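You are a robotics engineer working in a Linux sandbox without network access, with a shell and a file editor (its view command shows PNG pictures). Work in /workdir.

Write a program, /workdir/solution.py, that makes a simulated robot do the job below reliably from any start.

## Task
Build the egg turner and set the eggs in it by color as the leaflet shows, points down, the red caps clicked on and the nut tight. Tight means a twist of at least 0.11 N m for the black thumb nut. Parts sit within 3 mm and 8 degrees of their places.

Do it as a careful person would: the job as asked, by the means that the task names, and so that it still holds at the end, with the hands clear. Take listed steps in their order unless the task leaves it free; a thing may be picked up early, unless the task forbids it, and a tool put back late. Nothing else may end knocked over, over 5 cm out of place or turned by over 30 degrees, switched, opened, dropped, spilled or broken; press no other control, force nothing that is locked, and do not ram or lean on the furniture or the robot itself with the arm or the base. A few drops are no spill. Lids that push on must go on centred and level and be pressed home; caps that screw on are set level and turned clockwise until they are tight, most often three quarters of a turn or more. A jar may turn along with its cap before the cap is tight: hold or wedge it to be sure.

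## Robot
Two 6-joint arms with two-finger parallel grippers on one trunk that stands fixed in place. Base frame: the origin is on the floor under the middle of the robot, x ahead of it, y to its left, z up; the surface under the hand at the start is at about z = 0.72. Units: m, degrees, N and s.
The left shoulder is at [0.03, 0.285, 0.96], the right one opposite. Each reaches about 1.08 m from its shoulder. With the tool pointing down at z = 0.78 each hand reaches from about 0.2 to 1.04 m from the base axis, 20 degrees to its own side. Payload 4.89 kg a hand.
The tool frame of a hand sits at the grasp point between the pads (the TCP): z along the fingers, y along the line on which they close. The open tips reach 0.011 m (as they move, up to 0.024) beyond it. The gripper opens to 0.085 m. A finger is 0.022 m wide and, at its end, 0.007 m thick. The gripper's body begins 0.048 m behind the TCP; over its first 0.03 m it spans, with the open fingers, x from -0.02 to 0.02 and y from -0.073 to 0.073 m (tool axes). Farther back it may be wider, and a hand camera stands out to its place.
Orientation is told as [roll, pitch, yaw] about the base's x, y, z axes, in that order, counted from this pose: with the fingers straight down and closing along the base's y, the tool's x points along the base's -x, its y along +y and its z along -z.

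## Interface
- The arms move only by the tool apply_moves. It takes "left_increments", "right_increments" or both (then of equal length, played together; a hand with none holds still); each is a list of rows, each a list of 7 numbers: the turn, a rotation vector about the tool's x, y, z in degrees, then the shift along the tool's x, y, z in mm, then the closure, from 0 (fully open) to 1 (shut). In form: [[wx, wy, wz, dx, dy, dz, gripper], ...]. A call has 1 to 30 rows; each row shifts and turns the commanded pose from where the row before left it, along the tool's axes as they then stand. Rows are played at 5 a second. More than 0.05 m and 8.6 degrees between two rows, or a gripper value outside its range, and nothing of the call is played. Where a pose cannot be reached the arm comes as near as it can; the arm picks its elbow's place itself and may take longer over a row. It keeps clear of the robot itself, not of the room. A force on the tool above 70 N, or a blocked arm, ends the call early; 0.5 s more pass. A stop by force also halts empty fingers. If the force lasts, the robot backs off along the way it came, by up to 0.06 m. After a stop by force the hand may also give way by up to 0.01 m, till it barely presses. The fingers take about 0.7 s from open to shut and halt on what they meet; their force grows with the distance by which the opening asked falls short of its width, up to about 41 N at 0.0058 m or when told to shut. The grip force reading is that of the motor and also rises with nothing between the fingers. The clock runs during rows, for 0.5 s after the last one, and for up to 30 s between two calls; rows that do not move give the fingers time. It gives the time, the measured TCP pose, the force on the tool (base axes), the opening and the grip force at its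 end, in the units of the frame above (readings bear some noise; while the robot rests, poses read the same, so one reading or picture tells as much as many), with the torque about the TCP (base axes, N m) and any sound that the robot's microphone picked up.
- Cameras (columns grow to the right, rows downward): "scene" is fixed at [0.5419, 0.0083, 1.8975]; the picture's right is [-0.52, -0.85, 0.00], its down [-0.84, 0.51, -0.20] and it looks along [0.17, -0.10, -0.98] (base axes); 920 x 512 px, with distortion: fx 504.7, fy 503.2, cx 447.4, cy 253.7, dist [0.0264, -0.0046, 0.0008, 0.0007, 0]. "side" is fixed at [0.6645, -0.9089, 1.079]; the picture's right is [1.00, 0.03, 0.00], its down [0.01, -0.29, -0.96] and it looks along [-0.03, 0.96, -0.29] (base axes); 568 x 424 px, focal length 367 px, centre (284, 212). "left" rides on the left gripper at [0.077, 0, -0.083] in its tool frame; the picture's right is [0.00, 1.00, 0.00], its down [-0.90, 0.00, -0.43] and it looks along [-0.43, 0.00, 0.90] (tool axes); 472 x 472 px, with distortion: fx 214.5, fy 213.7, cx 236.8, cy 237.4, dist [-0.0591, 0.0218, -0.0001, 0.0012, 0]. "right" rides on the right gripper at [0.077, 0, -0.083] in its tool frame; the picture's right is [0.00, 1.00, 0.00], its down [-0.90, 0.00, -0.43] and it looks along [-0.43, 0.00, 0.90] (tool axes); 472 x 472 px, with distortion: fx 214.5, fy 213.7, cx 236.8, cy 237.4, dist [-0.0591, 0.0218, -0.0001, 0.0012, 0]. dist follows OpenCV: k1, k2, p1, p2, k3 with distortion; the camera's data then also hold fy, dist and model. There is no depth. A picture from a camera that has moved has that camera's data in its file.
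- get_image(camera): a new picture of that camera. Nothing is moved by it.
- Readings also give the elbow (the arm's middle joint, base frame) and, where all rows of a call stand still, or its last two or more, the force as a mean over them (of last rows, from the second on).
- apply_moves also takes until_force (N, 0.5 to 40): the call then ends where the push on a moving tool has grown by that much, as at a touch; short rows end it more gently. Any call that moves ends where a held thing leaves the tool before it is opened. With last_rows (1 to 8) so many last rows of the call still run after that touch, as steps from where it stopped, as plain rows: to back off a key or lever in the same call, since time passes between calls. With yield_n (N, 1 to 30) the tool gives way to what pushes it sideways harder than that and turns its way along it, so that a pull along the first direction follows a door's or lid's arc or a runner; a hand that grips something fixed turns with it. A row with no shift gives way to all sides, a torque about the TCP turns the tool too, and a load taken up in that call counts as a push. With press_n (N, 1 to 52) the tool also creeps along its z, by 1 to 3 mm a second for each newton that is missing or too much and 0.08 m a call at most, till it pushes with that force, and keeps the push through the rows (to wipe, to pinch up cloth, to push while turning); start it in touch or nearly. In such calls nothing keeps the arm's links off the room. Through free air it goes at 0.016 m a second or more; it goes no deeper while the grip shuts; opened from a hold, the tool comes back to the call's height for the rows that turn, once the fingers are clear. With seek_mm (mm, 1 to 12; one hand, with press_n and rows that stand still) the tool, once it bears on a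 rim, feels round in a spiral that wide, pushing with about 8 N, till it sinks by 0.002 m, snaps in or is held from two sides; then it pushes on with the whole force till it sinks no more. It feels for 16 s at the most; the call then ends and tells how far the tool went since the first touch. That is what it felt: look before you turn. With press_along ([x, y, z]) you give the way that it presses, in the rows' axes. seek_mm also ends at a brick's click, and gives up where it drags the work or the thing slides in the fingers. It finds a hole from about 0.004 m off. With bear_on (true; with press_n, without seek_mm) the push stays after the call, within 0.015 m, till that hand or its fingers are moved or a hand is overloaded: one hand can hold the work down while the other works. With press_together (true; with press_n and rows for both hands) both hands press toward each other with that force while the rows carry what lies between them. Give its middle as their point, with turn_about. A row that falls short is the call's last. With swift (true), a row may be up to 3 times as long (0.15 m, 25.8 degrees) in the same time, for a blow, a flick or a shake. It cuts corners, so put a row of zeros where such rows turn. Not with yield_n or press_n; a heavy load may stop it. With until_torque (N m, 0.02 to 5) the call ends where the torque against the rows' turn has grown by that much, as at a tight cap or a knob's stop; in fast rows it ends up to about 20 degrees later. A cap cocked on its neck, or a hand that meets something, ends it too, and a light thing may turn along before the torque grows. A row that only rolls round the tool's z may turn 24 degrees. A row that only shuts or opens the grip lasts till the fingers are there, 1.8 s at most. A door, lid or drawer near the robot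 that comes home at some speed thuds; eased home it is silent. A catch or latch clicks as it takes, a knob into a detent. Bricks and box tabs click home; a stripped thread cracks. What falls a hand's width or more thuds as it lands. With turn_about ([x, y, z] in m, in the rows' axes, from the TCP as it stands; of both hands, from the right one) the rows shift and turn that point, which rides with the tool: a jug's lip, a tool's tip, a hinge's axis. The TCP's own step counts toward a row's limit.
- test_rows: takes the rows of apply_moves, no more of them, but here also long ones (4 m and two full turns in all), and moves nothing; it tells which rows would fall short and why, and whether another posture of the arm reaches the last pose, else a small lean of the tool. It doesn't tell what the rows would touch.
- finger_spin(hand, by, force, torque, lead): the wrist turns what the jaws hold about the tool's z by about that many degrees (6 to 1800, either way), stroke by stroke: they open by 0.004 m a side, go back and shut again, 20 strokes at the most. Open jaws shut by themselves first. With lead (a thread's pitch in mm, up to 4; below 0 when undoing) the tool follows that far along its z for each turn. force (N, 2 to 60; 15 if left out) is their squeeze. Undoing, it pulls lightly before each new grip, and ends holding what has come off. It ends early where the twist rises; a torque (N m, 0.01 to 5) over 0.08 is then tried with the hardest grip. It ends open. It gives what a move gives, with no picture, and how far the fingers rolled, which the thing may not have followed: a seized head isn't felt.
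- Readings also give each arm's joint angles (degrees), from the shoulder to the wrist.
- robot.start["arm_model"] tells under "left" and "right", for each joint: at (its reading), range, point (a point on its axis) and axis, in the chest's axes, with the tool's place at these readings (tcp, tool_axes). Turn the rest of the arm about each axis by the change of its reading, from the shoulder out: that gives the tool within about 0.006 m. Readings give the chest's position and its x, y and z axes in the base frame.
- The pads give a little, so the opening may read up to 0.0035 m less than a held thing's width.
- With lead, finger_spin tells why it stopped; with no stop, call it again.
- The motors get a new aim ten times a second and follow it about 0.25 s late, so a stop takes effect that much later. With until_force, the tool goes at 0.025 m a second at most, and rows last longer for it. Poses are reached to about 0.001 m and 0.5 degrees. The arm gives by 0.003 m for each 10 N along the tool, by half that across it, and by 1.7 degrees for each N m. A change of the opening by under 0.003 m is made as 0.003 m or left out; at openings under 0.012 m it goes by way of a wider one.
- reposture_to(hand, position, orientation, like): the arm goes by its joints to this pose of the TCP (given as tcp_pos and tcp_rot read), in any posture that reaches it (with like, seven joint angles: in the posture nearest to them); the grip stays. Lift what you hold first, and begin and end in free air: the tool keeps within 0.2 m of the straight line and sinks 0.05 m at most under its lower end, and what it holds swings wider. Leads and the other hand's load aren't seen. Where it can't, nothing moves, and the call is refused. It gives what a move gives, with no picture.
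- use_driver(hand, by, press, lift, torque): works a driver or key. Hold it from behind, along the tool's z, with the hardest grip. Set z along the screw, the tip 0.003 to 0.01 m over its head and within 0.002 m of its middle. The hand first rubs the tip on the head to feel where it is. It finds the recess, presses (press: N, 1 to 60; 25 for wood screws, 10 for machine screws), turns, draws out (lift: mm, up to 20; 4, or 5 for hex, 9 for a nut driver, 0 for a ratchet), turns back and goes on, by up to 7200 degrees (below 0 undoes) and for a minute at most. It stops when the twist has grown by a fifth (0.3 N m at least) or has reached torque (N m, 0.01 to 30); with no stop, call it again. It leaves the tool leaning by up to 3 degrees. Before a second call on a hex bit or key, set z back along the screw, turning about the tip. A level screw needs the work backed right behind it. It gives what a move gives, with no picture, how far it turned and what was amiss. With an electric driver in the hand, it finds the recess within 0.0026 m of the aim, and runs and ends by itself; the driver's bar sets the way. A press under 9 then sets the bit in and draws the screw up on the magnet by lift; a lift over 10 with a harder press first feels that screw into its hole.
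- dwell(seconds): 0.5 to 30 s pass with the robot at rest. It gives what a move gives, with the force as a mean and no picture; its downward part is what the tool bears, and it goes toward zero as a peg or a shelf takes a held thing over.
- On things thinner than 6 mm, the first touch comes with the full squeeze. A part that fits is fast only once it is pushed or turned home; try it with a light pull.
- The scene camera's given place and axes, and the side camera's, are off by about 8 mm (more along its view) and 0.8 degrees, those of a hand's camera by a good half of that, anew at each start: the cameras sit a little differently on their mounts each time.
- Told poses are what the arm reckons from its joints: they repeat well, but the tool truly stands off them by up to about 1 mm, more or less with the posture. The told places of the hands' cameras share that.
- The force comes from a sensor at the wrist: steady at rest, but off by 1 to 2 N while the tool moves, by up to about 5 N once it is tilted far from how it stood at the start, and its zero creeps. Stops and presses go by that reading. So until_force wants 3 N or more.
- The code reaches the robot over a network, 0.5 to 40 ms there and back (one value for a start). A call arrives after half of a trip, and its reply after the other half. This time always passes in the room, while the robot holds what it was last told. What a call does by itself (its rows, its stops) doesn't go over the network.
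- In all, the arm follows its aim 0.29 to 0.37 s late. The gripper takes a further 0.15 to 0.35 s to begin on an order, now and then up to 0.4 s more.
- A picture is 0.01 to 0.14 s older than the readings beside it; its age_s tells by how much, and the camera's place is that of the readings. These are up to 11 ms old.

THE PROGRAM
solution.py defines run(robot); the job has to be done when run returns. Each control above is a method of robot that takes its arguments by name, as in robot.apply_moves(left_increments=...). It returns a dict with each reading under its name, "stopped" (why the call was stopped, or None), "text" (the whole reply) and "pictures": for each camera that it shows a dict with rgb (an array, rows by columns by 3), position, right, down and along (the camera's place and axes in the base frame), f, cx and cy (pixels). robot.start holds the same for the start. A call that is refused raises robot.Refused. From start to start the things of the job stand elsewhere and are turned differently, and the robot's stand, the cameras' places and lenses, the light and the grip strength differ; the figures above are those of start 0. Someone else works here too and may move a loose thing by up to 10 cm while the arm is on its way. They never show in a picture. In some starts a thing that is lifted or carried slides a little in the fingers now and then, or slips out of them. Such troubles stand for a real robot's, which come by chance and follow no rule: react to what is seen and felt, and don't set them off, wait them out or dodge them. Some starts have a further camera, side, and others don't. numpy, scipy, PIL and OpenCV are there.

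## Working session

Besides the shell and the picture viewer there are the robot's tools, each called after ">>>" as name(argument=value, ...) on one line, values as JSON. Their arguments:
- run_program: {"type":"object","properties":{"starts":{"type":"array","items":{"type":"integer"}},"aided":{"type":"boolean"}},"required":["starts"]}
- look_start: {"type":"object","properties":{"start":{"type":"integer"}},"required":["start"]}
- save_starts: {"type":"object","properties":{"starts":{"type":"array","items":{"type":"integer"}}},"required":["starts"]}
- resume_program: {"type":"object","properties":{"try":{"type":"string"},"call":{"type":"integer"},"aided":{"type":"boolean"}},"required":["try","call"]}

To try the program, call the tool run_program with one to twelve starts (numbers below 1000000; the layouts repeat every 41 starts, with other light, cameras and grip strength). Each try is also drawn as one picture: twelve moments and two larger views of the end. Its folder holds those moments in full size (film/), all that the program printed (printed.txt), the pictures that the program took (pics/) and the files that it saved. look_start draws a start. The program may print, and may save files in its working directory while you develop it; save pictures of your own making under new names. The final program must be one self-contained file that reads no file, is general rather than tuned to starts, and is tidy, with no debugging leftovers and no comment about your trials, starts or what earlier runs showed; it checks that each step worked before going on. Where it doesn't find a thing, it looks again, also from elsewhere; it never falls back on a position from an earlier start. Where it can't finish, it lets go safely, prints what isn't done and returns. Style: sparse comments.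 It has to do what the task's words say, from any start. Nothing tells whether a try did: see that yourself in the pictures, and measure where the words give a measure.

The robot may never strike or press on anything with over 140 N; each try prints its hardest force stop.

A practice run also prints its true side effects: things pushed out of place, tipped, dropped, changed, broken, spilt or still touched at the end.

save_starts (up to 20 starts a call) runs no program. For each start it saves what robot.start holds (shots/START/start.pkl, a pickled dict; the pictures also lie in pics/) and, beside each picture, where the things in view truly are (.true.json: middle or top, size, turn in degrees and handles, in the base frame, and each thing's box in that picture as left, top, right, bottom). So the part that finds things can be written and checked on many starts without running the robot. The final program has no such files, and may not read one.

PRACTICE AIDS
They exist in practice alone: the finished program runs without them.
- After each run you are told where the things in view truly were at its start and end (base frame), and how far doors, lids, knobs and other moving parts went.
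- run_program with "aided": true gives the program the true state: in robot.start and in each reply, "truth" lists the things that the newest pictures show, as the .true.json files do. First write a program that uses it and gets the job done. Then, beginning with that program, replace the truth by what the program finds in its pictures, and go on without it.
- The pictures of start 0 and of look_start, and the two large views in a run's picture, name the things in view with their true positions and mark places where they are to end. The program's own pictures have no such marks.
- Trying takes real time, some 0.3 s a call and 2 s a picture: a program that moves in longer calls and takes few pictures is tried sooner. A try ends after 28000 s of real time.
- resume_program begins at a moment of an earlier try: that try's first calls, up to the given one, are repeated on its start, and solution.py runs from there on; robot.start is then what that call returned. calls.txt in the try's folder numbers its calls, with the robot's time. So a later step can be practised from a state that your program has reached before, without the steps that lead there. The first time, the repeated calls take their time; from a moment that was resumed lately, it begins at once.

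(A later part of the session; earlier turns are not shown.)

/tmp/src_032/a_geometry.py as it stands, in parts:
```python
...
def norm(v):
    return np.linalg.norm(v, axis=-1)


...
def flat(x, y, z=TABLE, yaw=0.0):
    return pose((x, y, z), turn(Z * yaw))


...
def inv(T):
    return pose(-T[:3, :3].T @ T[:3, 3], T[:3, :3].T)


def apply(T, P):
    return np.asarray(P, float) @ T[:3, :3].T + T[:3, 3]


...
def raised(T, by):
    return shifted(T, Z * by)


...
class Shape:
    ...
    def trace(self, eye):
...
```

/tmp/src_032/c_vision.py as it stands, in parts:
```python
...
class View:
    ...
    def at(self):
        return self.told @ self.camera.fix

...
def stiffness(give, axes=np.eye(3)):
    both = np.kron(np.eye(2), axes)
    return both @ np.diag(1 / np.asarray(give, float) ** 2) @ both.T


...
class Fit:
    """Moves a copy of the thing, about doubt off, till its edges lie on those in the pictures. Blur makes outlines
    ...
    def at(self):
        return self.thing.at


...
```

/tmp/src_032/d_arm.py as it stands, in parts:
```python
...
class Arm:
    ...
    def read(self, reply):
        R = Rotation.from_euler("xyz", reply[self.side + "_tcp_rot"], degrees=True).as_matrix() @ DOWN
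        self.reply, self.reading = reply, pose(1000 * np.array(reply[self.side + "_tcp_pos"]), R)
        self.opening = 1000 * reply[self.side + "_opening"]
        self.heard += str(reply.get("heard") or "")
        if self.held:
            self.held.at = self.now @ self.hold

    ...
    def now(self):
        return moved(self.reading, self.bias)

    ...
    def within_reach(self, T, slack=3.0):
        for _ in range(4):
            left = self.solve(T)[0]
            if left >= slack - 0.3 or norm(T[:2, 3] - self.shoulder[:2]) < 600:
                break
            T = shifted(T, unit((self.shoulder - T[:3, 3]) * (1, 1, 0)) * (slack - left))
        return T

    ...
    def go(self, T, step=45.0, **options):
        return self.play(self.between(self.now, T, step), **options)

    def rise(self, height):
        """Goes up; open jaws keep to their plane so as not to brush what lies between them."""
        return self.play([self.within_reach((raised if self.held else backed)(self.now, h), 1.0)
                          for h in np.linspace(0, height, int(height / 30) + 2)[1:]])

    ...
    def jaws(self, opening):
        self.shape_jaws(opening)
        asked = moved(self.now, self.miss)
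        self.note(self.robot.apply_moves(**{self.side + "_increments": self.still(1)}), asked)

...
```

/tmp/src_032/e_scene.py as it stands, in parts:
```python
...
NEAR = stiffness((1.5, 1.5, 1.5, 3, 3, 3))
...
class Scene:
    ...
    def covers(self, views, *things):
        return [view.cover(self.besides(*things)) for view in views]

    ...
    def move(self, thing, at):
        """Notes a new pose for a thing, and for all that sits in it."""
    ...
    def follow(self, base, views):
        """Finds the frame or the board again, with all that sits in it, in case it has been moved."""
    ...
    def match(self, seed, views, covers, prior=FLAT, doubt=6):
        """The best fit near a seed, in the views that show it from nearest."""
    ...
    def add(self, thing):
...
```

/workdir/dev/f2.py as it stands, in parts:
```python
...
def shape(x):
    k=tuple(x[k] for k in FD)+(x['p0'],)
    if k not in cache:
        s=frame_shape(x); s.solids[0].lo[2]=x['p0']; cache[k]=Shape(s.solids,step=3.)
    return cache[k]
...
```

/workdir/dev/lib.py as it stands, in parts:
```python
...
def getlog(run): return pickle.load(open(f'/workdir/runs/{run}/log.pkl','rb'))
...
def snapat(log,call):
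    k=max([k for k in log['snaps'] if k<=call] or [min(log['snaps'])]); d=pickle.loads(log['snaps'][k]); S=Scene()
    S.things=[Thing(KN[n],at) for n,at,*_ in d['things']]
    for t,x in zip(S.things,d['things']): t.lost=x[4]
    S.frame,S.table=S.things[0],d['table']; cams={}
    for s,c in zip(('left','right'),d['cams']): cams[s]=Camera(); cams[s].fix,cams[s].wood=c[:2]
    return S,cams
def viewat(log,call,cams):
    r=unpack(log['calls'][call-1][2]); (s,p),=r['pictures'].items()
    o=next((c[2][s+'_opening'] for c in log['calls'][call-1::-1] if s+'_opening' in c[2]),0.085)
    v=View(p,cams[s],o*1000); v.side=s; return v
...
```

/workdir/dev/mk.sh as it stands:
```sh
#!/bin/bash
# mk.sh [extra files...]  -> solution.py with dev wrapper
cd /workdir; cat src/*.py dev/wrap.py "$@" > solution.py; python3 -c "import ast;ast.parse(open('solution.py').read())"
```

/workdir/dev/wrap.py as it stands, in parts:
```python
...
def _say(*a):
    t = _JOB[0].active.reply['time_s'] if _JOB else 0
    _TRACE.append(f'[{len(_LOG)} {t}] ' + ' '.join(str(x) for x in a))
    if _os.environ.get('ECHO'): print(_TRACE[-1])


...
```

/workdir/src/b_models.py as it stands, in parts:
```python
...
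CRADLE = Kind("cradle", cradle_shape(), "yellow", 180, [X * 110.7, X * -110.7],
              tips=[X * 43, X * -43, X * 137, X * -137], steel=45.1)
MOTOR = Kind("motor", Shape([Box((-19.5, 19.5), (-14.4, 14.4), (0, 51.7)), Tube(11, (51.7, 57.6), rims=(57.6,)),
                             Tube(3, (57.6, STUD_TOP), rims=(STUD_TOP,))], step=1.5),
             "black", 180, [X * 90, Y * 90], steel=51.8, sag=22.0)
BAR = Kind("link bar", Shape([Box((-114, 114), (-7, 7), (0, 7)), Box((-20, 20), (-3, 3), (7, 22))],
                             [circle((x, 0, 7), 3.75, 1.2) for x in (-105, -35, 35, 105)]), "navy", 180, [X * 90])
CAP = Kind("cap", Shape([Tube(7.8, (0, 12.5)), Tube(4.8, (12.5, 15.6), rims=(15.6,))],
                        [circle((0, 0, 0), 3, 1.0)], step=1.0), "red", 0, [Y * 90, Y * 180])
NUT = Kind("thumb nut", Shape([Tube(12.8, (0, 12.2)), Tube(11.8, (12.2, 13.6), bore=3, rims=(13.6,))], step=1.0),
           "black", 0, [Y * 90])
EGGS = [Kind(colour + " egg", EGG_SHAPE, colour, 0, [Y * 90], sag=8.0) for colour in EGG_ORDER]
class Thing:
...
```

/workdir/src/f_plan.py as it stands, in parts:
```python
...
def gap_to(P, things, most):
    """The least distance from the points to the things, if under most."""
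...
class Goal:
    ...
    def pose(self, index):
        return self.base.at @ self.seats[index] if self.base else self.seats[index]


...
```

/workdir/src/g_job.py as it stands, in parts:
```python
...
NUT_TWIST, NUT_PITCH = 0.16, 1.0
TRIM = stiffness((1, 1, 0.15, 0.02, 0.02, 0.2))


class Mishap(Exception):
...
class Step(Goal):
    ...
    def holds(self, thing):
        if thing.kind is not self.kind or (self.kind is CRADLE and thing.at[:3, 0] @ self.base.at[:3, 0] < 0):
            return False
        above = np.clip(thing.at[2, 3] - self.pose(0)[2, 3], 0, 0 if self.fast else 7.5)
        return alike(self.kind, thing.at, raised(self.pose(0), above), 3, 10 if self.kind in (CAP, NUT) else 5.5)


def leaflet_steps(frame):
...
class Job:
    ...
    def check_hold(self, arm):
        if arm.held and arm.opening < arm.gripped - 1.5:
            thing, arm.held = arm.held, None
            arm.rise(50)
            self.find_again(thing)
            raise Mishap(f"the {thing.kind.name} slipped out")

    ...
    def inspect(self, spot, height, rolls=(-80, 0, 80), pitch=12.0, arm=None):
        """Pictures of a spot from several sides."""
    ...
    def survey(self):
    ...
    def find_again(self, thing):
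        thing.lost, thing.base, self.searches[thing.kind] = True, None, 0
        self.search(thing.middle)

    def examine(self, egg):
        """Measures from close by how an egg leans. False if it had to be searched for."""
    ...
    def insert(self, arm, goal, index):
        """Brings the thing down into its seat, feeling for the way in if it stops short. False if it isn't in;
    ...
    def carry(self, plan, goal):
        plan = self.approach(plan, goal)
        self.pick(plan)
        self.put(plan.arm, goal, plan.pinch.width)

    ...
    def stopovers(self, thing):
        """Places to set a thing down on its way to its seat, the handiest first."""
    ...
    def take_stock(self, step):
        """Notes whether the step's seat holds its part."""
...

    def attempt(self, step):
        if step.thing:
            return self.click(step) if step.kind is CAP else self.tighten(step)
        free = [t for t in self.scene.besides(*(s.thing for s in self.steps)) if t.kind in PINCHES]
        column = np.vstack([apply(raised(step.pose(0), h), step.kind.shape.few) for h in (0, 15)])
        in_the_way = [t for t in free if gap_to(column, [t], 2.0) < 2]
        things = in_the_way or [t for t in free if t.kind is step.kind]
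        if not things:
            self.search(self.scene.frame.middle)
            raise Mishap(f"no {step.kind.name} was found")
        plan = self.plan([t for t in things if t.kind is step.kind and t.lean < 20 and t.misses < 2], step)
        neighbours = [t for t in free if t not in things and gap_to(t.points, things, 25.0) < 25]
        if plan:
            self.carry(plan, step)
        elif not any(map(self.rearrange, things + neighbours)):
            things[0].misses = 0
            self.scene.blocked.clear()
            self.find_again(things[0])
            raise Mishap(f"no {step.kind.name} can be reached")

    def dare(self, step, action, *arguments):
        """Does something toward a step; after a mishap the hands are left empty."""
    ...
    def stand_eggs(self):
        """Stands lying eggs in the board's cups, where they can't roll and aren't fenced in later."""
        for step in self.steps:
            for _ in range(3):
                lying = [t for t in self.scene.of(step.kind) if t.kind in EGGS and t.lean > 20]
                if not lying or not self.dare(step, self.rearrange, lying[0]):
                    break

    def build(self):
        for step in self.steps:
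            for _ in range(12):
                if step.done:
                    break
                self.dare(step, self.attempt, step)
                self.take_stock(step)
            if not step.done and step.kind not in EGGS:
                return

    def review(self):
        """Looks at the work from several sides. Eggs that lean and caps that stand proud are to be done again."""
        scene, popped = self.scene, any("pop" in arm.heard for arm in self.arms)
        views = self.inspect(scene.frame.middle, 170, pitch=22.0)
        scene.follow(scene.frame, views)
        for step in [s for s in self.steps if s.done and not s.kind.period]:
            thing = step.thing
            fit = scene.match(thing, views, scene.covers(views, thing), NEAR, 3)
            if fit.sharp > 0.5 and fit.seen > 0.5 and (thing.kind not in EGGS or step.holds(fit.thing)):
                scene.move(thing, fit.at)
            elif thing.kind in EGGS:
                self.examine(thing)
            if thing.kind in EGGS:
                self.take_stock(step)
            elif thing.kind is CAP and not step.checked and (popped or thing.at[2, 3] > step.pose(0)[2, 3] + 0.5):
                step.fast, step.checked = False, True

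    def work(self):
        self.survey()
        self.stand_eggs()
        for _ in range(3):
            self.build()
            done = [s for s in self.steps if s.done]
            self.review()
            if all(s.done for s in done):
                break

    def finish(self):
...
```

```bash
cd /workdir; cat > dev/r1.py <<'EOF'
# fit statistics of every seated part in the review pictures of logged runs, and of the same seats while still empty
exec(open('/workdir/dev/lib.py').read())
import re
for run in sys.argv[1:]:
    log=getlog(run); tr=open(f'runs/{run}/trace.txt').read()
    if log.get('resume'): continue
    for m in list(re.finditer(r'\[(\d+) [\d.]+\] === REVIEW',tr)):
        k=int(m.group(1)); S,cams=snapat(log,k); d=pickle.loads(log['snaps'][k])
        for t,x in zip(S.things,d['things']): t.base,t.seat=(None if x[2] is None else S.things[x[2]]),x[3]
        calls=[i+1 for i in range(k,len(log['calls'])) if log['calls'][i][0]=='get_image'][:3]
        V=[viewat(log,c,cams) for c in calls]; S.follow(S.frame,V); out=[]
        for i in d['steps'][:9]:
            if i is None: continue
            t=S.things[i]; f=Fit(t,V,NEAR,3,S.covers(V,t))
            out.append(f'{t.kind.name[:3]} {f.score:.2f}/{f.sharp:.2f}/{f.seen:.1f}')
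        print(run,k,' '.join(out),flush=True)
EOF
R=$(ls runs/*/log.pkl | cut -d/ -f2 | grep "^0\(26\|29\|31\|33\)"); python3 dev/r1.py $R
```

```text
026_start1014 315 cra 0.61/0.79/1.0 cra 0.49/0.76/1.0 cra 0.53/0.71/0.8 mot 0.62/0.81/1.2 lin 0.74/0.78/2.0 cap 0.78/0.78/2.8 cap 0.87/0.87/2.7 cap 0.84/0.84/2.3 thu 0.67/0.81/2.8
026_start1014 343 cra 0.60/0.79/0.9 cra 0.54/0.79/1.0 cra 0.54/0.70/0.8 mot 0.61/0.74/1.1 lin 0.74/0.77/2.0 cap 0.80/0.80/2.7 cap 0.86/0.87/2.7 cap 0.84/0.84/2.2 thu 0.69/0.81/2.9
026_start1016 340 cra 0.60/0.82/1.0 cra 0.55/0.81/1.0 cra 0.56/0.75/0.8 mot 0.58/0.67/1.3 lin 0.80/0.83/1.9 cap 0.83/0.83/2.8 cap 0.79/0.80/2.8 cap 0.80/0.80/2.3 thu 0.71/0.80/2.8
026_start1019 344 cra 0.55/0.71/1.0 cra 0.48/0.68/0.9 cra 0.52/0.67/0.8 mot 0.54/0.65/1.2 lin 0.72/0.76/2.0 cap 0.75/0.75/2.7 cap 0.87/0.87/2.7 cap 0.83/0.83/2.0 thu 0.65/0.77/2.8
026_start1019 404 cra 0.57/0.75/1.0 cra 0.48/0.74/0.9 cra 0.47/0.66/0.8 mot 0.56/0.73/1.3 lin 0.73/0.77/2.0 cap 0.81/0.81/2.6 cap 0.85/0.85/2.7 cap 0.82/0.82/2.1 thu 0.67/0.80/2.8
026_start1025 291 cra 0.60/0.80/1.0 cra 0.52/0.76/1.0 cra 0.52/0.76/0.8 mot 0.80/0.86/0.9 lin 0.74/0.77/1.9 cap 0.79/0.80/2.8 cap 0.80/0.80/2.7 cap 0.74/0.74/2.0 thu 0.64/0.73/2.8
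026_start1031 324 cra 0.59/0.83/1.0 cra 0.52/0.82/0.9 cra 0.52/0.72/0.7 mot 0.72/0.76/1.3 lin 0.79/0.82/2.0 cap 0.90/0.90/2.9 cap 0.85/0.85/2.7 cap 0.83/0.83/2.2 thu 0.71/0.83/2.9
026_start1037 293 cra 0.58/0.82/0.9 cra 0.51/0.79/1.0 cra 0.61/0.80/0.7 mot 0.74/0.87/1.2 lin 0.77/0.82/2.1 cap 0.84/0.84/2.7 cap 0.89/0.89/2.7 cap 0.84/0.84/2.4 thu 0.68/0.80/2.8
026_start1044 369 cra 0.65/0.80/0.9 cra 0.56/0.80/0.9 cra 0.58/0.77/0.8 mot 0.62/0.76/1.2 lin 0.78/0.83/2.1 cap 0.85/0.85/2.8 cap 0.87/0.87/2.6 cap 0.83/0.83/1.9 thu 0.68/0.84/2.8
026_start1045 307 cra 0.66/0.85/0.9 cra 0.62/0.83/1.0 cra 0.62/0.80/1.0 mot 0.78/0.88/0.7 lin 0.73/0.80/2.2 cap 0.88/0.88/2.7 cap 0.87/0.87/2.8 cap 0.86/0.86/2.6 thu 0.80/0.88/2.5
026_start1064 305 cra 0.63/0.81/1.0 cra 0.66/0.83/0.9 cra 0.60/0.76/0.9 mot 0.63/0.81/0.8 lin 0.70/0.78/2.2 cap 0.85/0.85/2.7 cap 0.80/0.80/2.8 cap 0.82/0.82/2.2 thu 0.81/0.85/2.1
026_start1074 293 cra 0.57/0.82/0.9 cra 0.51/0.79/1.0 cra 0.38/0.63/0.8 mot 0.49/0.54/1.3 lin 0.74/0.78/2.0 cap 0.86/0.86/2.8 cap 0.79/0.79/2.7 cap 0.80/0.80/2.1 thu 0.74/0.80/2.9
026_start1077 300 cra 0.66/0.84/1.0 cra 0.57/0.80/0.9 cra 0.59/0.77/0.8 mot 0.64/0.76/1.3 lin 0.81/0.85/2.0 cap 0.81/0.81/2.8 cap 0.86/0.86/2.5 cap 0.85/0.85/2.3 thu 0.61/0.75/2.9
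026_start193 336 cra 0.50/0.78/1.0 cra 0.45/0.81/0.9 cra 0.50/0.74/0.7 mot 0.68/0.80/1.3 lin 0.79/0.81/2.0 cap 0.80/0.81/2.7 cap 0.77/0.77/2.7 cap 0.75/0.75/2.2 thu 0.67/0.77/2.8
029_start1002 339 cra 0.67/0.83/1.0 cra 0.67/0.85/0.9 cra 0.72/0.86/0.8 mot 0.74/0.84/1.2 lin 0.82/0.86/2.1 cap 0.84/0.84/2.9 cap 0.90/0.90/2.7 cap 0.83/0.83/2.1 thu 0.74/0.84/2.9
029_start1012 287 cra 0.64/0.83/1.0 cra 0.66/0.83/0.9 cra 0.55/0.73/0.9 mot 0.69/0.87/0.8 lin 0.74/0.83/2.2 cap 0.76/0.77/2.7 cap 0.82/0.82/2.7 cap 0.87/0.87/2.1 thu 0.79/0.85/2.2
029_start1012 308 cra 0.65/0.83/1.0 cra 0.67/0.84/0.9 cra 0.56/0.74/0.9 mot 0.65/0.86/0.8 lin 0.75/0.84/2.1 cap 0.79/0.79/2.6 cap 0.85/0.85/2.7 cap 0.85/0.85/2.2 thu 0.74/0.81/2.2
029_start1061 283 cra 0.69/0.84/0.9 cra 0.63/0.85/1.0 cra 0.63/0.80/0.8 mot 0.64/0.75/1.2 lin 0.85/0.87/1.9 cap 0.87/0.87/2.9 cap 0.89/0.89/2.8 cap 0.84/0.85/2.4 thu 0.75/0.84/2.8
029_start1067 159 cra 0.84/0.87/2.6 cra 0.83/0.85/2.7
029_start1075 285 cra 0.65/0.82/1.0 cra 0.57/0.84/1.0 cra 0.52/0.74/0.8 mot 0.68/0.81/1.3 lin 0.85/0.87/2.0 cap 0.90/0.90/2.8 cap 0.85/0.85/2.7 cap 0.76/0.76/2.2 thu 0.73/0.80/2.9
029_start1075 314 cra 0.62/0.81/1.0 cra 0.55/0.85/1.0 cra 0.60/0.82/1.0 mot 0.70/0.83/0.6 lin 0.76/0.84/2.2 cap 0.83/0.85/2.7 cap 0.84/0.87/2.8 cap 0.82/0.83/2.8 thu 0.82/0.86/2.4
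029_start210 350 cra 0.63/0.81/1.0 cra 0.57/0.81/0.9 cra 0.65/0.80/0.7 mot 0.65/0.78/1.3 lin 0.80/0.84/2.0 cap 0.85/0.85/2.9 cap 0.88/0.88/2.7 cap 0.83/0.83/2.5 thu 0.64/0.75/2.9
029_start220 278 cra 0.68/0.86/1.0 cra 0.59/0.84/1.0 cra 0.65/0.77/0.8 mot 0.65/0.78/1.1 lin 0.77/0.80/1.9 cap 0.78/0.78/2.9 cap 0.79/0.79/2.8 cap 0.82/0.82/1.9 thu 0.70/0.82/2.8
029_start226 314 cra 0.60/0.77/1.0 cra 0.49/0.70/1.0 cra 0.51/0.68/0.8 mot 0.62/0.66/1.0 lin 0.72/0.75/1.9 cap 0.69/0.69/2.7 cap 0.75/0.76/2.7 cap 0.85/0.85/1.9 thu 0.61/0.70/2.8
029_start228 364 cra 0.64/0.85/1.0 cra 0.56/0.84/0.9 cra 0.63/0.80/0.8 mot 0.70/0.76/1.2 lin 0.86/0.88/2.0 cap 0.88/0.89/2.8 cap 0.91/0.91/2.7 cap 0.86/0.86/2.1 thu 0.71/0.79/2.8
029_start229 297 cra 0.58/0.75/1.0 cra 0.54/0.72/1.0 cra 0.48/0.65/0.9 mot 0.68/0.81/0.8 lin 0.64/0.70/2.2 cap 0.85/0.85/2.7 cap 0.80/0.80/2.7 cap 0.80/0.80/2.3 thu 0.67/0.77/2.3
029_start238 276 cra 0.54/0.72/1.0 cra 0.43/0.68/0.9 cra 0.50/0.69/0.7 mot 0.47/0.68/1.2 lin 0.72/0.75/2.0 cap 0.68/0.69/2.8 cap 0.72/0.72/2.7 cap 0.79/0.79/2.3 thu 0.63/0.79/2.8
029_start238 313 cra 0.63/0.80/1.0 cra 0.59/0.79/1.0 cra 0.55/0.76/1.0 mot 0.52/0.84/0.8 lin 0.60/0.69/2.2 cap 0.81/0.81/2.7 cap 0.86/0.86/2.8 cap 0.84/0.84/3.0 thu 0.75/0.85/2.2
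029_start243 347 cra 0.70/0.84/0.9 cra 0.63/0.81/0.9 cra 0.71/0.83/0.8 mot 0.62/0.77/1.3 lin 0.79/0.82/2.0 cap 0.86/0.86/2.8 cap 0.84/0.84/2.7 cap 0.86/0.86/2.1 thu 0.68/0.77/2.8
029_start243 376 cra 0.69/0.84/1.0 cra 0.64/0.82/1.0 cra 0.59/0.81/0.9 mot 0.70/0.90/0.7 lin 0.78/0.81/2.1 cap 0.82/0.82/2.6 cap 0.81/0.81/2.8 cap 0.82/0.82/2.8 thu 0.83/0.87/2.1
031_start1009 384 cra 0.67/0.84/1.0 cra 0.65/0.84/1.0 cra 0.60/0.77/0.9 mot 0.77/0.83/1.1 lin 0.75/0.80/2.0 cap 0.84/0.84/2.8 cap 0.87/0.87/2.7 cap 0.83/0.83/2.0 thu 0.72/0.79/2.8
031_start1009 420 cra 0.67/0.85/1.0 cra 0.58/0.81/1.0 cra 0.59/0.77/0.9 mot 0.75/0.81/1.1 lin 0.77/0.81/2.0 cap 0.80/0.80/2.9 cap 0.83/0.83/2.7 cap 0.83/0.83/2.0 thu 0.66/0.75/2.8
031_start1011 301 cra 0.64/0.82/1.0 cra 0.55/0.84/1.0 cra 0.62/0.82/1.0 mot 0.78/0.92/0.6 lin 0.73/0.81/2.2 cap 0.83/0.83/2.7 cap 0.87/0.87/2.7 cap 0.86/0.86/2.9 thu 0.83/0.88/2.3
031_start1011 405 cra 0.65/0.81/1.0 cra 0.61/0.87/1.0 cra 0.60/0.80/1.0 mot 0.74/0.90/0.6 lin 0.76/0.82/2.1 cap 0.86/0.86/2.7 cap 0.88/0.88/2.7 cap 0.84/0.84/2.7 thu 0.83/0.89/2.4
031_start1013 372 cra 0.54/0.81/1.0 cra 0.47/0.77/1.0 cra 0.41/0.61/0.8 mot 0.67/0.75/1.2 lin 0.72/0.76/1.9 cap 0.75/0.77/2.9 cap 0.80/0.81/2.8 cap 0.70/0.72/2.1 thu 0.73/0.83/2.9
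031_start1013 400 cra 0.56/0.84/1.0 cra 0.47/0.79/1.0 cra 0.43/0.64/0.8 mot 0.67/0.77/1.2 lin 0.74/0.81/2.0 cap 0.75/0.75/2.8 cap 0.85/0.85/2.7 cap 0.73/0.75/2.0 thu 0.76/0.86/2.8
031_start1078 287 cra 0.67/0.83/1.0 cra 0.65/0.83/0.9 cra 0.67/0.81/0.8 mot 0.65/0.77/1.2 lin 0.83/0.88/2.0 cap 0.81/0.81/2.7 cap 0.84/0.84/2.6 cap 0.85/0.85/1.9 thu 0.72/0.82/2.8
031_start1078 337 cra 0.67/0.81/1.0 cra 0.66/0.80/0.9 cra 0.69/0.80/0.8 mot 0.61/0.77/1.2 lin 0.84/0.87/2.0 cap 0.80/0.81/2.7 cap 0.86/0.86/2.6 cap 0.89/0.89/1.9 thu 0.66/0.77/2.8
031_start246 341 cra 0.68/0.84/1.0 cra 0.55/0.82/1.0 cra 0.64/0.79/0.8 mot 0.82/0.84/0.9 lin 0.85/0.86/1.9 cap 0.89/0.89/2.8 cap 0.88/0.88/2.6 cap 0.84/0.84/1.9 thu 0.73/0.83/2.8
031_start250 333 cra 0.56/0.86/1.0 cra 0.48/0.82/1.0 cra 0.52/0.74/0.8 mot 0.67/0.80/1.0 lin 0.86/0.89/1.9 cap 0.83/0.83/2.8 cap 0.85/0.85/2.7 cap 0.85/0.85/1.9 thu 0.76/0.84/2.9
031_start253 361 cra 0.65/0.82/1.0 cra 0.55/0.76/0.9 cra 0.51/0.70/0.8 mot 0.46/0.69/1.2 lin 0.80/0.83/1.9 cap 0.77/0.77/2.9 cap 0.81/0.81/2.7 cap 0.81/0.81/2.3 thu 0.71/0.87/2.8
031_start265 336 cra 0.68/0.83/1.0 cra 0.60/0.80/1.0 cra 0.68/0.81/0.8 mot 0.69/0.84/1.3 lin 0.80/0.83/1.9 cap 0.86/0.86/2.8 cap 0.91/0.91/2.8 cap 0.88/0.89/2.2 thu 0.68/0.82/2.8
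031_start273 291 cra 0.61/0.81/1.0 cra 0.53/0.83/1.0 cra 0.57/0.82/0.9 mot 0.67/0.84/0.6 lin 0.75/0.79/2.1 cap 0.83/0.83/2.7 cap 0.87/0.87/2.8 cap 0.87/0.87/2.8 thu 0.78/0.83/2.2
031_start278 327 cra 0.69/0.83/1.0 cra 0.63/0.84/0.9 cra 0.67/0.81/0.8 mot 0.57/0.70/1.2 lin 0.84/0.86/1.9 cap 0.90/0.90/2.7 cap 0.90/0.90/2.7 cap 0.80/0.80/2.0 thu 0.72/0.82/2.9
031_start281 278 cra 0.67/0.82/1.0 cra 0.61/0.83/0.9 cra 0.55/0.75/0.8 mot 0.53/0.74/1.3 lin 0.80/0.84/2.0 cap 0.82/0.84/2.8 cap 0.84/0.84/2.7 cap 0.87/0.87/2.2 thu 0.74/0.84/2.8
031_start300 311 cra 0.62/0.77/1.0 cra 0.57/0.76/1.0 cra 0.58/0.75/0.8 mot 0.68/0.77/1.2 lin 0.82/0.87/2.0 cap 0.80/0.80/2.9 cap 0.85/0.85/2.8 cap 0.77/0.78/2.6 thu 0.71/0.80/2.8
033_start441 321 cra 0.49/0.75/0.9 cra 0.41/0.74/1.0 cra 0.50/0.76/0.9 mot 0.69/0.86/0.7 lin 0.59/0.69/2.2 cap 0.79/0.79/2.6 cap 0.78/0.78/2.8 cap 0.67/0.67/2.7 thu 0.84/0.89/2.5
033_start448 318 cra 0.70/0.84/1.0 cra 0.60/0.83/1.0 cra 0.66/0.79/0.8 mot 0.69/0.78/1.2 lin 0.80/0.84/2.0 cap 0.91/0.91/2.8 cap 0.90/0.90/2.7 cap 0.87/0.87/1.8 thu 0.67/0.82/2.9
```

```bash
cd /workdir; cat > dev/r2.py <<'EOF'
# the same fit on empty seats: pictures of the line-up and confirm looks before a part was there, and the survey's close views
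exec(open('/workdir/dev/lib.py').read())
for run in sys.argv[1:]:
    log=getlog(run)
    if log.get('resume'): continue
    k=min(log['snaps']); S,cams=snapat(log,k)
    calls=[i+1 for i in range(k) if log['calls'][i][0]=='get_image']
    V=[viewat(log,c,cams) for c in calls]
    V=[v for v in V if norm(v.eye-S.frame.middle)<310][:6]
    out=[]
    for W in (V[:3],V[3:6]):
        for s in leaflet_steps(S.frame)[:9]:
            t=Thing(s.kind,s.pose(0)); f=Fit(t,W,NEAR,3,S.covers(W,t)); out.append(f'{t.kind.name[:3]} {f.score:.2f}/{f.sharp:.2f}')
    print(run,len(V),' '.join(out[:9]),'|',' '.join(o[4:8] for o in out[9:]),flush=True)
EOF
R=$(ls runs/*/log.pkl | cut -d/ -f2 | grep "^0\(29\|31\)"); python3 dev/r2.py $R
```

```text
029_start1002 6 cra 0.00/0.15 cra 0.00/0.14 cra 0.00/0.18 mot 0.11/0.44 lin 0.00/0.36 cap 0.00/0.32 cap 0.00/0.23 cap 0.00/0.34 thu 0.01/0.34 | 0.00 0.00 0.00 0.08 0.00 0.00 0.00 0.00 0.00
029_start1012 6 cra 0.00/0.11 cra 0.00/0.14 cra 0.00/0.13 mot 0.23/0.51 lin 0.00/0.24 cap 0.00/0.28 cap 0.00/0.22 cap 0.00/0.41 thu 0.00/0.30 | 0.00 0.00 0.00 0.10 0.00 0.00 0.02 0.00 0.02
029_start1061 6 cra 0.00/0.10 cra 0.00/0.10 cra 0.00/0.15 mot 0.11/0.42 lin 0.00/0.36 cap 0.00/0.27 cap 0.00/0.27 cap 0.00/0.31 thu 0.01/0.39 | 0.00 0.00 0.00 0.08 0.00 0.00 0.00 0.00 0.00
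029_start1067 6 cra 0.00/0.21 cra 0.00/0.22 cra 0.00/0.24 mot 0.09/0.49 lin 0.00/0.40 cap 0.00/0.36 cap 0.00/0.42 cap 0.00/0.34 thu 0.00/0.39 | 0.00 0.00 0.00 0.08 0.00 0.00 0.00 0.00 0.00
029_start1075 6 cra 0.00/0.27 cra 0.00/0.26 cra 0.00/0.30 mot 0.07/0.42 lin 0.00/0.40 cap 0.00/0.45 cap 0.00/0.40 cap 0.00/0.42 thu 0.02/0.44 | 0.00 0.00 0.00 0.07 0.00 0.00 0.00 0.00 0.00
029_start210 6 cra 0.00/0.15 cra 0.00/0.15 cra 0.00/0.17 mot 0.11/0.45 lin 0.00/0.33 cap 0.00/0.35 cap 0.00/0.28 cap 0.00/0.33 thu 0.00/0.42 | 0.00 0.00 0.00 0.08 0.00 0.00 0.00 0.00 0.02
029_start220 6 cra 0.00/0.13 cra 0.00/0.10 cra 0.00/0.15 mot 0.06/0.30 lin 0.00/0.22 cap 0.00/0.37 cap 0.00/0.35 cap 0.00/0.28 thu 0.04/0.42 | 0.00 0.00 0.00 0.10 0.00 0.00 0.00 0.00 0.00
029_start226 6 cra 0.00/0.18 cra 0.00/0.22 cra 0.00/0.19 mot 0.06/0.38 lin 0.00/0.30 cap 0.00/0.27 cap 0.00/0.33 cap 0.00/0.34 thu 0.01/0.46 | 0.00 0.00 0.00 0.09 0.00 0.00 0.00 0.00 0.01
029_start228 6 cra 0.00/0.15 cra 0.00/0.15 cra 0.00/0.17 mot 0.20/0.53 lin 0.00/0.31 cap 0.00/0.30 cap 0.00/0.25 cap 0.00/0.37 thu 0.01/0.36 | 0.00 0.00 0.00 0.10 0.00 0.00 0.00 0.00 0.00
029_start229 6 cra 0.00/0.11 cra 0.00/0.11 cra 0.00/0.14 mot 0.07/0.29 lin 0.00/0.26 cap 0.00/0.33 cap 0.00/0.33 cap 0.00/0.44 thu 0.01/0.29 | 0.00 0.00 0.00 0.07 0.00 0.07 0.00 0.00 0.02
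029_start238 6 cra 0.00/0.23 cra 0.00/0.20 cra 0.00/0.16 mot 0.06/0.34 lin 0.00/0.28 cap 0.00/0.30 cap 0.00/0.29 cap 0.00/0.44 thu 0.03/0.38 | 0.00 0.00 0.00 0.09 0.00 0.00 0.00 0.00 0.01
029_start243 6 cra 0.00/0.12 cra 0.00/0.13 cra 0.00/0.15 mot 0.13/0.41 lin 0.00/0.30 cap 0.03/0.35 cap 0.00/0.24 cap 0.00/0.33 thu 0.00/0.39 | 0.00 0.00 0.00 0.08 0.00 0.03 0.00 0.00 0.01
031_start1009 6 cra 0.00/0.24 cra 0.00/0.26 cra 0.00/0.21 mot 0.10/0.42 lin 0.00/0.47 cap 0.00/0.35 cap 0.00/0.38 cap 0.00/0.34 thu 0.01/0.45 | 0.00 0.00 0.00 0.07 0.00 0.00 0.00 0.00 0.02
031_start1011 6 cra 0.00/0.10 cra 0.00/0.11 cra 0.00/0.18 mot 0.06/0.29 lin 0.00/0.24 cap 0.07/0.34 cap 0.00/0.24 cap 0.00/0.30 thu 0.00/0.29 | 0.00 0.00 0.00 0.06 0.00 0.03 0.00 0.00 0.01
031_start1013 6 cra 0.00/0.08 cra 0.00/0.09 cra 0.00/0.12 mot 0.12/0.29 lin 0.00/0.35 cap 0.00/0.21 cap 0.00/0.11 cap 0.00/0.24 thu 0.01/0.30 | 0.00 0.00 0.00 0.07 0.00 0.00 0.00 0.00 0.00
031_start1078 6 cra 0.00/0.14 cra 0.00/0.16 cra 0.00/0.15 mot 0.09/0.44 lin 0.00/0.27 cap 0.00/0.31 cap 0.00/0.27 cap 0.00/0.37 thu 0.01/0.40 | 0.00 0.00 0.00 0.08 0.00 0.00 0.00 0.00 0.00
031_start246 6 cra 0.00/0.17 cra 0.00/0.17 cra 0.00/0.21 mot 0.19/0.48 lin 0.00/0.35 cap 0.00/0.37 cap 0.00/0.33 cap 0.00/0.36 thu 0.02/0.45 | 0.00 0.00 0.00 0.08 0.00 0.00 0.00 0.00 0.00
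031_start250 6 cra 0.00/0.24 cra 0.00/0.24 cra 0.00/0.25 mot 0.08/0.43 lin 0.00/0.46 cap 0.00/0.32 cap 0.00/0.33 cap 0.00/0.35 thu 0.02/0.41 | 0.00 0.00 0.00 0.04 0.00 0.00 0.00 0.00 0.00
031_start253 6 cra 0.00/0.12 cra 0.00/0.12 cra 0.00/0.13 mot 0.06/0.32 lin 0.00/0.30 cap 0.00/0.22 cap 0.00/0.17 cap 0.00/0.25 thu 0.01/0.27 | 0.00 0.00 0.00 0.09 0.00 0.00 0.00 0.00 0.00
031_start265 6 cra 0.00/0.16 cra 0.00/0.16 cra 0.00/0.16 mot 0.14/0.39 lin 0.00/0.32 cap 0.05/0.38 cap 0.00/0.34 cap 0.00/0.33 thu 0.02/0.28 | 0.00 0.00 0.00 0.09 0.00 0.02 0.00 0.00 0.03
031_start273 6 cra 0.00/0.11 cra 0.00/0.10 cra 0.00/0.15 mot 0.13/0.40 lin 0.00/0.39 cap 0.03/0.31 cap 0.00/0.16 cap 0.00/0.27 thu 0.01/0.36 | 0.00 0.00 0.00 0.05 0.00 0.03 0.00 0.00 0.00
031_start278 6 cra 0.00/0.20 cra 0.00/0.19 cra 0.00/0.17 mot 0.11/0.46 lin 0.00/0.44 cap 0.00/0.34 cap 0.00/0.27 cap 0.00/0.37 thu 0.02/0.47 | 0.00 0.00 0.00 0.06 0.00 0.00 0.00 0.00 0.01
031_start281 6 cra 0.00/0.16 cra 0.00/0.15 cra 0.00/0.14 mot 0.05/0.36 lin 0.00/0.32 cap 0.00/0.29 cap 0.00/0.27 cap 0.00/0.36 thu 0.00/0.37 | 0.00 0.00 0.00 0.08 0.00 0.00 0.00 0.00 0.00
031_start300 6 cra 0.00/0.16 cra 0.00/0.19 cra 0.00/0.18 mot 0.09/0.35 lin 0.00/0.25 cap 0.00/0.31 cap 0.00/0.23 cap 0.00/0.30 thu 0.00/0.44 | 0.00 0.00 0.00 0.07 0.00 0.00 0.00 0.00 0.02
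```

```bash
cd /workdir; cp -r src dev/src_035; python3 - <<'EOF'
import sys; sys.path.insert(0,'dev'); from ed import sub
sub('src/g_job.py',
('''TRIM = stiffness((1, 1, 0.15, 0.02, 0.02, 0.2))
''','''TRIM = stiffness((1, 1, 0.15, 0.02, 0.02, 0.2))
STAGES = ([CRADLE], [MOTOR, BAR, CAP, NUT], EGGS)
'''),
('''    def attempt(self, step):
''','''    def room_for(self, step):
        """Points that have to be clear for a step. Whatever lay under the cradles would be trapped there."""
        places = [(step, 0), (step, 15)]
        if step.kind is CRADLE:
            places = [(s, h) for s in self.steps if s.kind is CRADLE for h in (-10, 0, 15)]
        return np.vstack([apply(raised(s.pose(0), h), s.kind.shape.few) for s, h in places])

    def attempt(self, step):
'''),
('''        column = np.vstack([apply(raised(step.pose(0), h), step.kind.shape.few) for h in (0, 15)])
        in_the_way = [t for t in free if gap_to(column, [t], 2.0) < 2]
''','''        room = self.room_for(step)
        in_the_way = [t for t in free if gap_to(room, [t], 2.0) < 2]
'''),
('''    def build(self):
        for step in self.steps:
''','''    def build(self, steps):
        for step in steps:
'''),
('''        """Looks at the work from several sides. Eggs that lean and caps that stand proud are to be done again."""
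        scene, popped = self.scene, any("pop" in arm.heard for arm in self.arms)
        views = self.inspect(scene.frame.middle, 170, pitch=22.0)
        scene.follow(scene.frame, views)
        for step in [s for s in self.steps if s.done and not s.kind.period]:
            thing = step.thing
            fit = scene.match(thing, views, scene.covers(views, thing), NEAR, 3)
            if fit.sharp > 0.5 and fit.seen > 0.5 and (thing.kind not in EGGS or step.holds(fit.thing)):
                scene.move(thing, fit.at)
            elif thing.kind in EGGS:
                self.examine(thing)
            if thing.kind in EGGS:
                self.take_stock(step)
            elif thing.kind is CAP and not step.checked and (popped or thing.at[2, 3] > step.pose(0)[2, 3] + 0.5):
                step.fast, step.checked = False, True

    def work(self):
        self.survey()
        self.stand_eggs()
        for _ in range(3):
            self.build()
            done = [s for s in self.steps if s.done]
            self.review()
            if all(s.done for s in done):
                break
''','''        """Looks at the work from several sides. Parts that have left their seats, eggs that lean and caps that
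        stand proud are to be done again."""
        scene, popped = self.scene, any("pop" in arm.heard for arm in self.arms)
        views = self.inspect(scene.frame.middle, 170, pitch=22.0)
        framed = scene.follow(scene.frame, views)
        for step in [s for s in self.steps if s.done]:
            thing = step.thing
            fit = scene.match(thing, views, scene.covers(views, thing), NEAR, 3)
            clear = fit.sharp > 0.5 and fit.seen > 0.5
            if thing.kind in EGGS:
                if clear and step.holds(fit.thing):
                    scene.move(thing, fit.at)
                else:
                    self.examine(thing)
                self.take_stock(step)
            elif framed and fit.seen > 0.5 and fit.score < 0.25:
                print(f"{step.name}: it doesn't show in its seat")
                step.thing = None
                self.find_again(thing)
                self.take_stock(step)
            elif thing.kind is CAP and not step.checked:
                if popped or (clear and fit.at[2, 3] > step.pose(0)[2, 3] + 0.5):
                    step.fast, step.checked = False, True

    def complete(self, steps):
        """Does the steps and looks them over, till they stand. False if one of them is left undone."""
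        for _ in range(4):
            self.build(steps)
            done = [s for s in steps if s.done]
            self.dare(steps[-1], self.review)
            if all(s.done for s in done):
                break
        return all(s.done for s in steps)

    def work(self):
        self.survey()
        self.stand_eggs()
        steps = []
        for kinds in STAGES:
            steps += [s for s in self.steps if s.kind in kinds]
            if not self.complete(steps):
                break
'''))
EOF
diff dev/src_035/g_job.py src/g_job.py | head -120; grep -n "step.thing\|def holds" src/g_job.py | head -30
```

```text
10a11
> STAGES = ([CRADLE], [MOTOR, BAR, CAP, NUT], EGGS)
489a491,497
>     def room_for(self, step):
>         """Points that have to be clear for a step. Whatever lay under the cradles would be trapped there."""
>         places = [(step, 0), (step, 15)]
>         if step.kind is CRADLE:
>             places = [(s, h) for s in self.steps if s.kind is CRADLE for h in (-10, 0, 15)]
>         return np.vstack([apply(raised(s.pose(0), h), s.kind.shape.few) for s, h in places])
> 
494,495c502,503
<         column = np.vstack([apply(raised(step.pose(0), h), step.kind.shape.few) for h in (0, 15)])
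<         in_the_way = [t for t in free if gap_to(column, [t], 2.0) < 2]
---
>         room = self.room_for(step)
>         in_the_way = [t for t in free if gap_to(room, [t], 2.0) < 2]
529,530c537,538
<     def build(self):
<         for step in self.steps:
---
>     def build(self, steps):
>         for step in steps:
540c548,549
<         """Looks at the work from several sides. Eggs that lean and caps that stand proud are to be done again."""
---
>         """Looks at the work from several sides. Parts that have left their seats, eggs that lean and caps that
>         stand proud are to be done again."""
543,544c552,553
<         scene.follow(scene.frame, views)
<         for step in [s for s in self.steps if s.done and not s.kind.period]:
---
>         framed = scene.follow(scene.frame, views)
>         for step in [s for s in self.steps if s.done]:
547,550c556
<             if fit.sharp > 0.5 and fit.seen > 0.5 and (thing.kind not in EGGS or step.holds(fit.thing)):
<                 scene.move(thing, fit.at)
<             elif thing.kind in EGGS:
<                 self.examine(thing)
---
>             clear = fit.sharp > 0.5 and fit.seen > 0.5
551a558,561
>                 if clear and step.holds(fit.thing):
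>                     scene.move(thing, fit.at)
>                 else:
>                     self.examine(thing)
553,554c563,580
<             elif thing.kind is CAP and not step.checked and (popped or thing.at[2, 3] > step.pose(0)[2, 3] + 0.5):
<                 step.fast, step.checked = False, True
---
>             elif framed and fit.seen > 0.5 and fit.score < 0.25:
>                 print(f"{step.name}: it doesn't show in its seat")
>                 step.thing = None
>                 self.find_again(thing)
>                 self.take_stock(step)
>             elif thing.kind is CAP and not step.checked:
>                 if popped or (clear and fit.at[2, 3] > step.pose(0)[2, 3] + 0.5):
>                     step.fast, step.checked = False, True
> 
>     def complete(self, steps):
>         """Does the steps and looks them over, till they stand. False if one of them is left undone."""
>         for _ in range(4):
>             self.build(steps)
>             done = [s for s in steps if s.done]
>             self.dare(steps[-1], self.review)
>             if all(s.done for s in done):
>                 break
>         return all(s.done for s in steps)
559,563c585,588
<         for _ in range(3):
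<             self.build()
<             done = [s for s in self.steps if s.done]
<             self.review()
<             if all(s.done for s in done):
---
>         steps = []
>         for kinds in STAGES:
>             steps += [s for s in self.steps if s.kind in kinds]
>             if not self.complete(steps):
32:    def holds(self, thing):
437:        spot, others = apply(step.pose(0), Z * tips), self.scene.besides(step.thing)
476:        self.scene.move(step.thing, step.pose(0))
477:        self.confirm(arm, step.thing)
478:        step.fast = "rose to the torque" in stopped and step.thing.at[2, 3] < step.pose(0)[2, 3] + 2
484:        step.thing = next((t for t in self.scene.besides(*(a.held for a in self.arms)) if step.holds(t)), None)
485:        if step.thing:
486:            step.thing.base = step.base
487:            self.scene.move(step.thing, step.thing.at)
499:        if step.thing:
554:            thing = step.thing
565:                step.thing = None
```

```bash
cd /workdir; cat > dev/sab2.py <<'EOF'


# deliberate faults: the first cradle is dropped between the walls; later cradle 1 is taken out unknown to the program
STAGES = STAGES[:1]
_ONCE, _travel, _attempt2 = set(), Job.travel, Job.attempt
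def _trav(j, arm, goal):
    if arm.held and arm.held.kind is CRADLE and 'drop' not in _ONCE:
        _ONCE.add('drop'); rng = np.random.default_rng(int(abs(arm.now[0, 3]) * 1000))
        at = j.scene.frame.at @ flat(0, rng.uniform(-5, 60), 45, rng.choice([-1, 1]) * rng.uniform(38, 48))
        _travel(j, arm, arm.within_reach(raised(at, 25) @ inv(arm.hold)))
        arm.go(arm.within_reach(raised(at, -15) @ inv(arm.hold)), 5, until_force=4)
        arm.jaws(arm.gripped + 10); arm.rise(60); arm.jaws(0); _say('### DROPPED', arm.held.middle)
        j.check_hold(arm)
    return _travel(j, arm, goal)
def _att(j, step):
    if step.name == 'cradle 3' and 'sneak' not in _ONCE:
        _ONCE.add('sneak'); t = j.steps[0].thing; at = t.at
        for so in j.stopovers(t):
            plan = j.plan([t], so)
            if plan:
                j.carry(plan, so); break
        _say('### SNEAKED to', t.middle); t.base = j.scene.frame; j.scene.move(t, at)
    return _attempt2(j, step)
Job.travel, Job.attempt = _trav, _att
EOF
dev/mk.sh dev/sab2.py
```

```text
(no output)
```

>>> run_program(starts=[513,537,551])

```text
start 513: the program ran to its end; ended at 299 s after 175 calls; force stops 0; side effects: none; picture: runs/036_start513/film.png
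truly, at the start (base frame, m): yellow egg cradle middle [0.795, 0.244, 0.752], turned 88.0 degrees; yellow egg cradle middle [0.584, 0.054, 0.752], turned 157.0 degrees; yellow egg cradle middle [0.861, 0.347, 0.752], turned -83.0 degrees; turner motor middle [1.004, -0.361, 0.758], turned -150.0 degrees; blue link bar middle [0.904, 0.471, 0.731], turned 145.0 degrees; brown setting egg middle [0.803, -0.295, 0.758], turned -90.0 degrees; brown setting egg middle [0.559, -0.312, 0.748], turned -138.0 degrees; blue setting egg middle [0.633, -0.191, 0.748], turned -101.0 degrees; blue setting egg middle [0.929, -0.447, 0.748], turned -2.0 degrees; white setting egg middle [0.782, -0.163, 0.741], turned 131.0 degrees; white setting egg middle [0.728, -0.295, 0.758], turned -90.0 degrees; red pin cap middle [0.948, -0.161, 0.728], turned -140.0 degrees; red pin cap middle [0.896, -0.193, 0.728], turned -65.0 degrees; red pin cap middle [1.009, -0.237, 0.728], turned -135.0 degrees; black thumb nut middle [0.738, -0.492, 0.727], turned -177.0 degrees; six-cup egg board middle [0.765, -0.295, 0.732], turned -90.0 degrees
truly, at the end (base frame, m): yellow egg cradle middle [0.79, 0.106, 0.772], turned -90.0 degrees; yellow egg cradle middle [0.791, -0.035, 0.772], turned -90.0 degrees; yellow egg cradle middle [0.791, 0.035, 0.772], turned -90.0 degrees; turner motor middle [1.004, -0.361, 0.758], turned -150.0 degrees; blue link bar middle [0.904, 0.471, 0.731], turned 145.0 degrees; brown setting egg middle [0.803, -0.295, 0.758], turned -90.0 degrees; brown setting egg middle [0.559, -0.312, 0.748], turned -138.0 degrees; blue setting egg middle [0.633, -0.191, 0.748], turned -101.0 degrees; blue setting egg middle [0.929, -0.447, 0.748], turned -2.0 degrees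; white setting egg middle [0.728, -0.22, 0.758], turned 97.0 degrees; white setting egg middle [0.728, -0.295, 0.758], turned -90.0 degrees; red pin cap middle [0.948, -0.161, 0.728], turned -140.0 degrees; red pin cap middle [0.896, -0.193, 0.728], turned -65.0 degrees; red pin cap middle [1.009, -0.237, 0.728], turned -135.0 degrees; black thumb nut middle [0.738, -0.492, 0.727], turned -177.0 degrees
cradle 1: the cradle slipped out
cradle 1: it doesn't show in its seat
not done: motor, link bar, cap 1, cap 2, cap 3, thumb nut, back brown egg, front brown egg, back blue egg, front blue egg, back white egg, front white egg

start 537: the program ran to its end; ended at 1880 s after 830 calls; force stops 0; side effects: turner cradle3 on the floor; picture: runs/036_start537/film.png
truly, at the start (base frame, m): yellow egg cradle middle [0.79, 0.19, 0.752], turned -89.0 degrees; yellow egg cradle middle [0.719, 0.283, 0.752], turned -89.0 degrees; yellow egg cradle middle [0.766, 0.353, 0.752], turned -91.0 degrees; turner motor middle [0.537, -0.312, 0.758], turned -56.0 degrees; blue link bar middle [1.019, 0.349, 0.731], turned -10.0 degrees; brown setting egg middle [0.803, -0.295, 0.758], turned -90.0 degrees; brown setting egg middle [0.61, -0.399, 0.748], turned 124.0 degrees; blue setting egg middle [0.558, -0.155, 0.741], turned 11.0 degrees; blue setting egg middle [0.74, -0.466, 0.741], turned 105.0 degrees; white setting egg middle [0.877, -0.224, 0.748], turned -176.0 degrees; white setting egg middle [0.728, -0.295, 0.758], turned -90.0 degrees; red pin cap middle [0.954, -0.099, 0.728], turned -13.0 degrees; red pin cap middle [0.919, -0.156, 0.728], turned -67.0 degrees; red pin cap middle [0.97, -0.236, 0.728], turned -95.0 degrees; black thumb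 nut middle [0.791, -0.494, 0.727], turned 38.0 degrees; six-cup egg board middle [0.765, -0.295, 0.732], turned -90.0 degrees
truly, at the end (base frame, m): yellow egg cradle middle [0.79, 0.035, 0.772], turned -90.0 degrees; yellow egg cradle middle [0.79, 0.105, 0.772], turned -90.0 degrees; yellow egg cradle middle [0.71, 0.133, 0.013], turned -106.0 degrees; turner motor middle [0.537, -0.312, 0.758], turned -56.0 degrees; blue link bar middle [1.019, 0.349, 0.731], turned -10.0 degrees; brown setting egg middle [0.804, -0.296, 0.758], turned -90.0 degrees; brown setting egg middle [0.61, -0.399, 0.748], turned 124.0 degrees; blue setting egg middle [0.804, -0.221, 0.758], turned 2.0 degrees; blue setting egg middle [0.729, -0.221, 0.758], turned 168.0 degrees; white setting egg middle [0.877, -0.224, 0.748], turned -176.0 degrees; white setting egg middle [0.729, -0.296, 0.758], turned -90.0 degrees; red pin cap middle [0.954, -0.099, 0.728], turned -13.0 degrees; red pin cap middle [0.919, -0.156, 0.728], turned -67.0 degrees; red pin cap middle [0.97, -0.236, 0.728], turned -95.0 degrees; black thumb nut middle [0.791, -0.494, 0.727], turned 38.0 degrees
cradle 1: the cradle slipped out
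cradle 1: it doesn't show in its seat
cradle 1: no cradle was found
cradle 1: no cradle was found
cradle 1: no cradle was found
cradle 1: no cradle was found
cradle 1: no cradle was found
cradle 1: no cradle was found
cradle 1: no cradle was found
cradle 1: no cradle was found
cradle 1: no cradle was found
cradle 1: no cradle was found
cradle 1: no cradle was found
cradle 1: no cradle was found
not done: cradle 1, motor, link bar, cap 1, cap 2, cap 3, thumb nut, back brown egg, front brown egg, back blue egg, front blue egg, back white egg, front white egg

start 551: the program ran to its end; ended at 343 s after 194 calls; force stops 0; side effects: none; picture: runs/036_start551/film.png
truly, at the start (base frame, m): yellow egg cradle middle [0.759, 0.294, 0.752], turned -88.0 degrees; yellow egg cradle middle [0.546, 0.33, 0.752], turned 102.0 degrees; yellow egg cradle middle [0.808, 0.48, 0.752], turned -108.0 degrees; turner motor middle [0.985, -0.163, 0.758], turned 16.0 degrees; blue link bar middle [0.694, 0.584, 0.731], turned 178.0 degrees; brown setting egg middle [0.69, -0.196, 0.758], turned -88.0 degrees; brown setting egg middle [0.618, -0.273, 0.758], turned -88.0 degrees; blue setting egg middle [0.612, -0.123, 0.758], turned -88.0 degrees; blue setting egg middle [0.831, -0.28, 0.748], turned 174.0 degrees; white setting egg middle [0.803, -0.118, 0.748], turned 178.0 degrees; white setting egg middle [0.615, -0.198, 0.758], turned -88.0 degrees; red pin cap middle [0.851, -0.018, 0.728], turned -49.0 degrees; red pin cap middle [0.866, -0.101, 0.728], turned -96.0 degrees; red pin cap middle [0.861, -0.154, 0.728], turned -43.0 degrees; black thumb nut middle [0.607, -0.385, 0.727], turned 65.0 degrees; six-cup egg board middle [0.653,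 -0.197, 0.732], turned -88.0 degrees
truly, at the end (base frame, m): yellow egg cradle middle [0.69, 0.065, 0.772], turned -90.0 degrees; yellow egg cradle middle [0.691, 0.205, 0.772], turned -90.0 degrees; yellow egg cradle middle [0.691, 0.135, 0.772], turned -90.0 degrees; turner motor middle [0.985, -0.163, 0.758], turned 16.0 degrees; blue link bar middle [0.694, 0.584, 0.731], turned 178.0 degrees; brown setting egg middle [0.69, -0.196, 0.758], turned -88.0 degrees; brown setting egg middle [0.618, -0.273, 0.758], turned -88.0 degrees; blue setting egg middle [0.612, -0.123, 0.758], turned -88.0 degrees; blue setting egg middle [0.831, -0.28, 0.748], turned 174.0 degrees; white setting egg middle [0.803, -0.118, 0.748], turned 178.0 degrees; white setting egg middle [0.615, -0.198, 0.758], turned -88.0 degrees; red pin cap middle [0.851, -0.018, 0.728], turned -49.0 degrees; red pin cap middle [0.866, -0.101, 0.728], turned -96.0 degrees; red pin cap middle [0.861, -0.154, 0.728], turned -43.0 degrees; black thumb nut middle [0.607, -0.385, 0.727], turned 65.0 degrees; long white divider middle [0.72, -0.759, 0.75], turned 0.0 degrees
cradle 1: the cradle slipped out
cradle 1: it doesn't show in its seat
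cradle 1: the cradle slipped out
cradle 1: the cradle wasn't where it had been
not done: motor, link bar, cap 1, cap 2, cap 3, thumb nut, back brown egg, front brown egg, back blue egg, front blue egg, back white egg, front white egg
```

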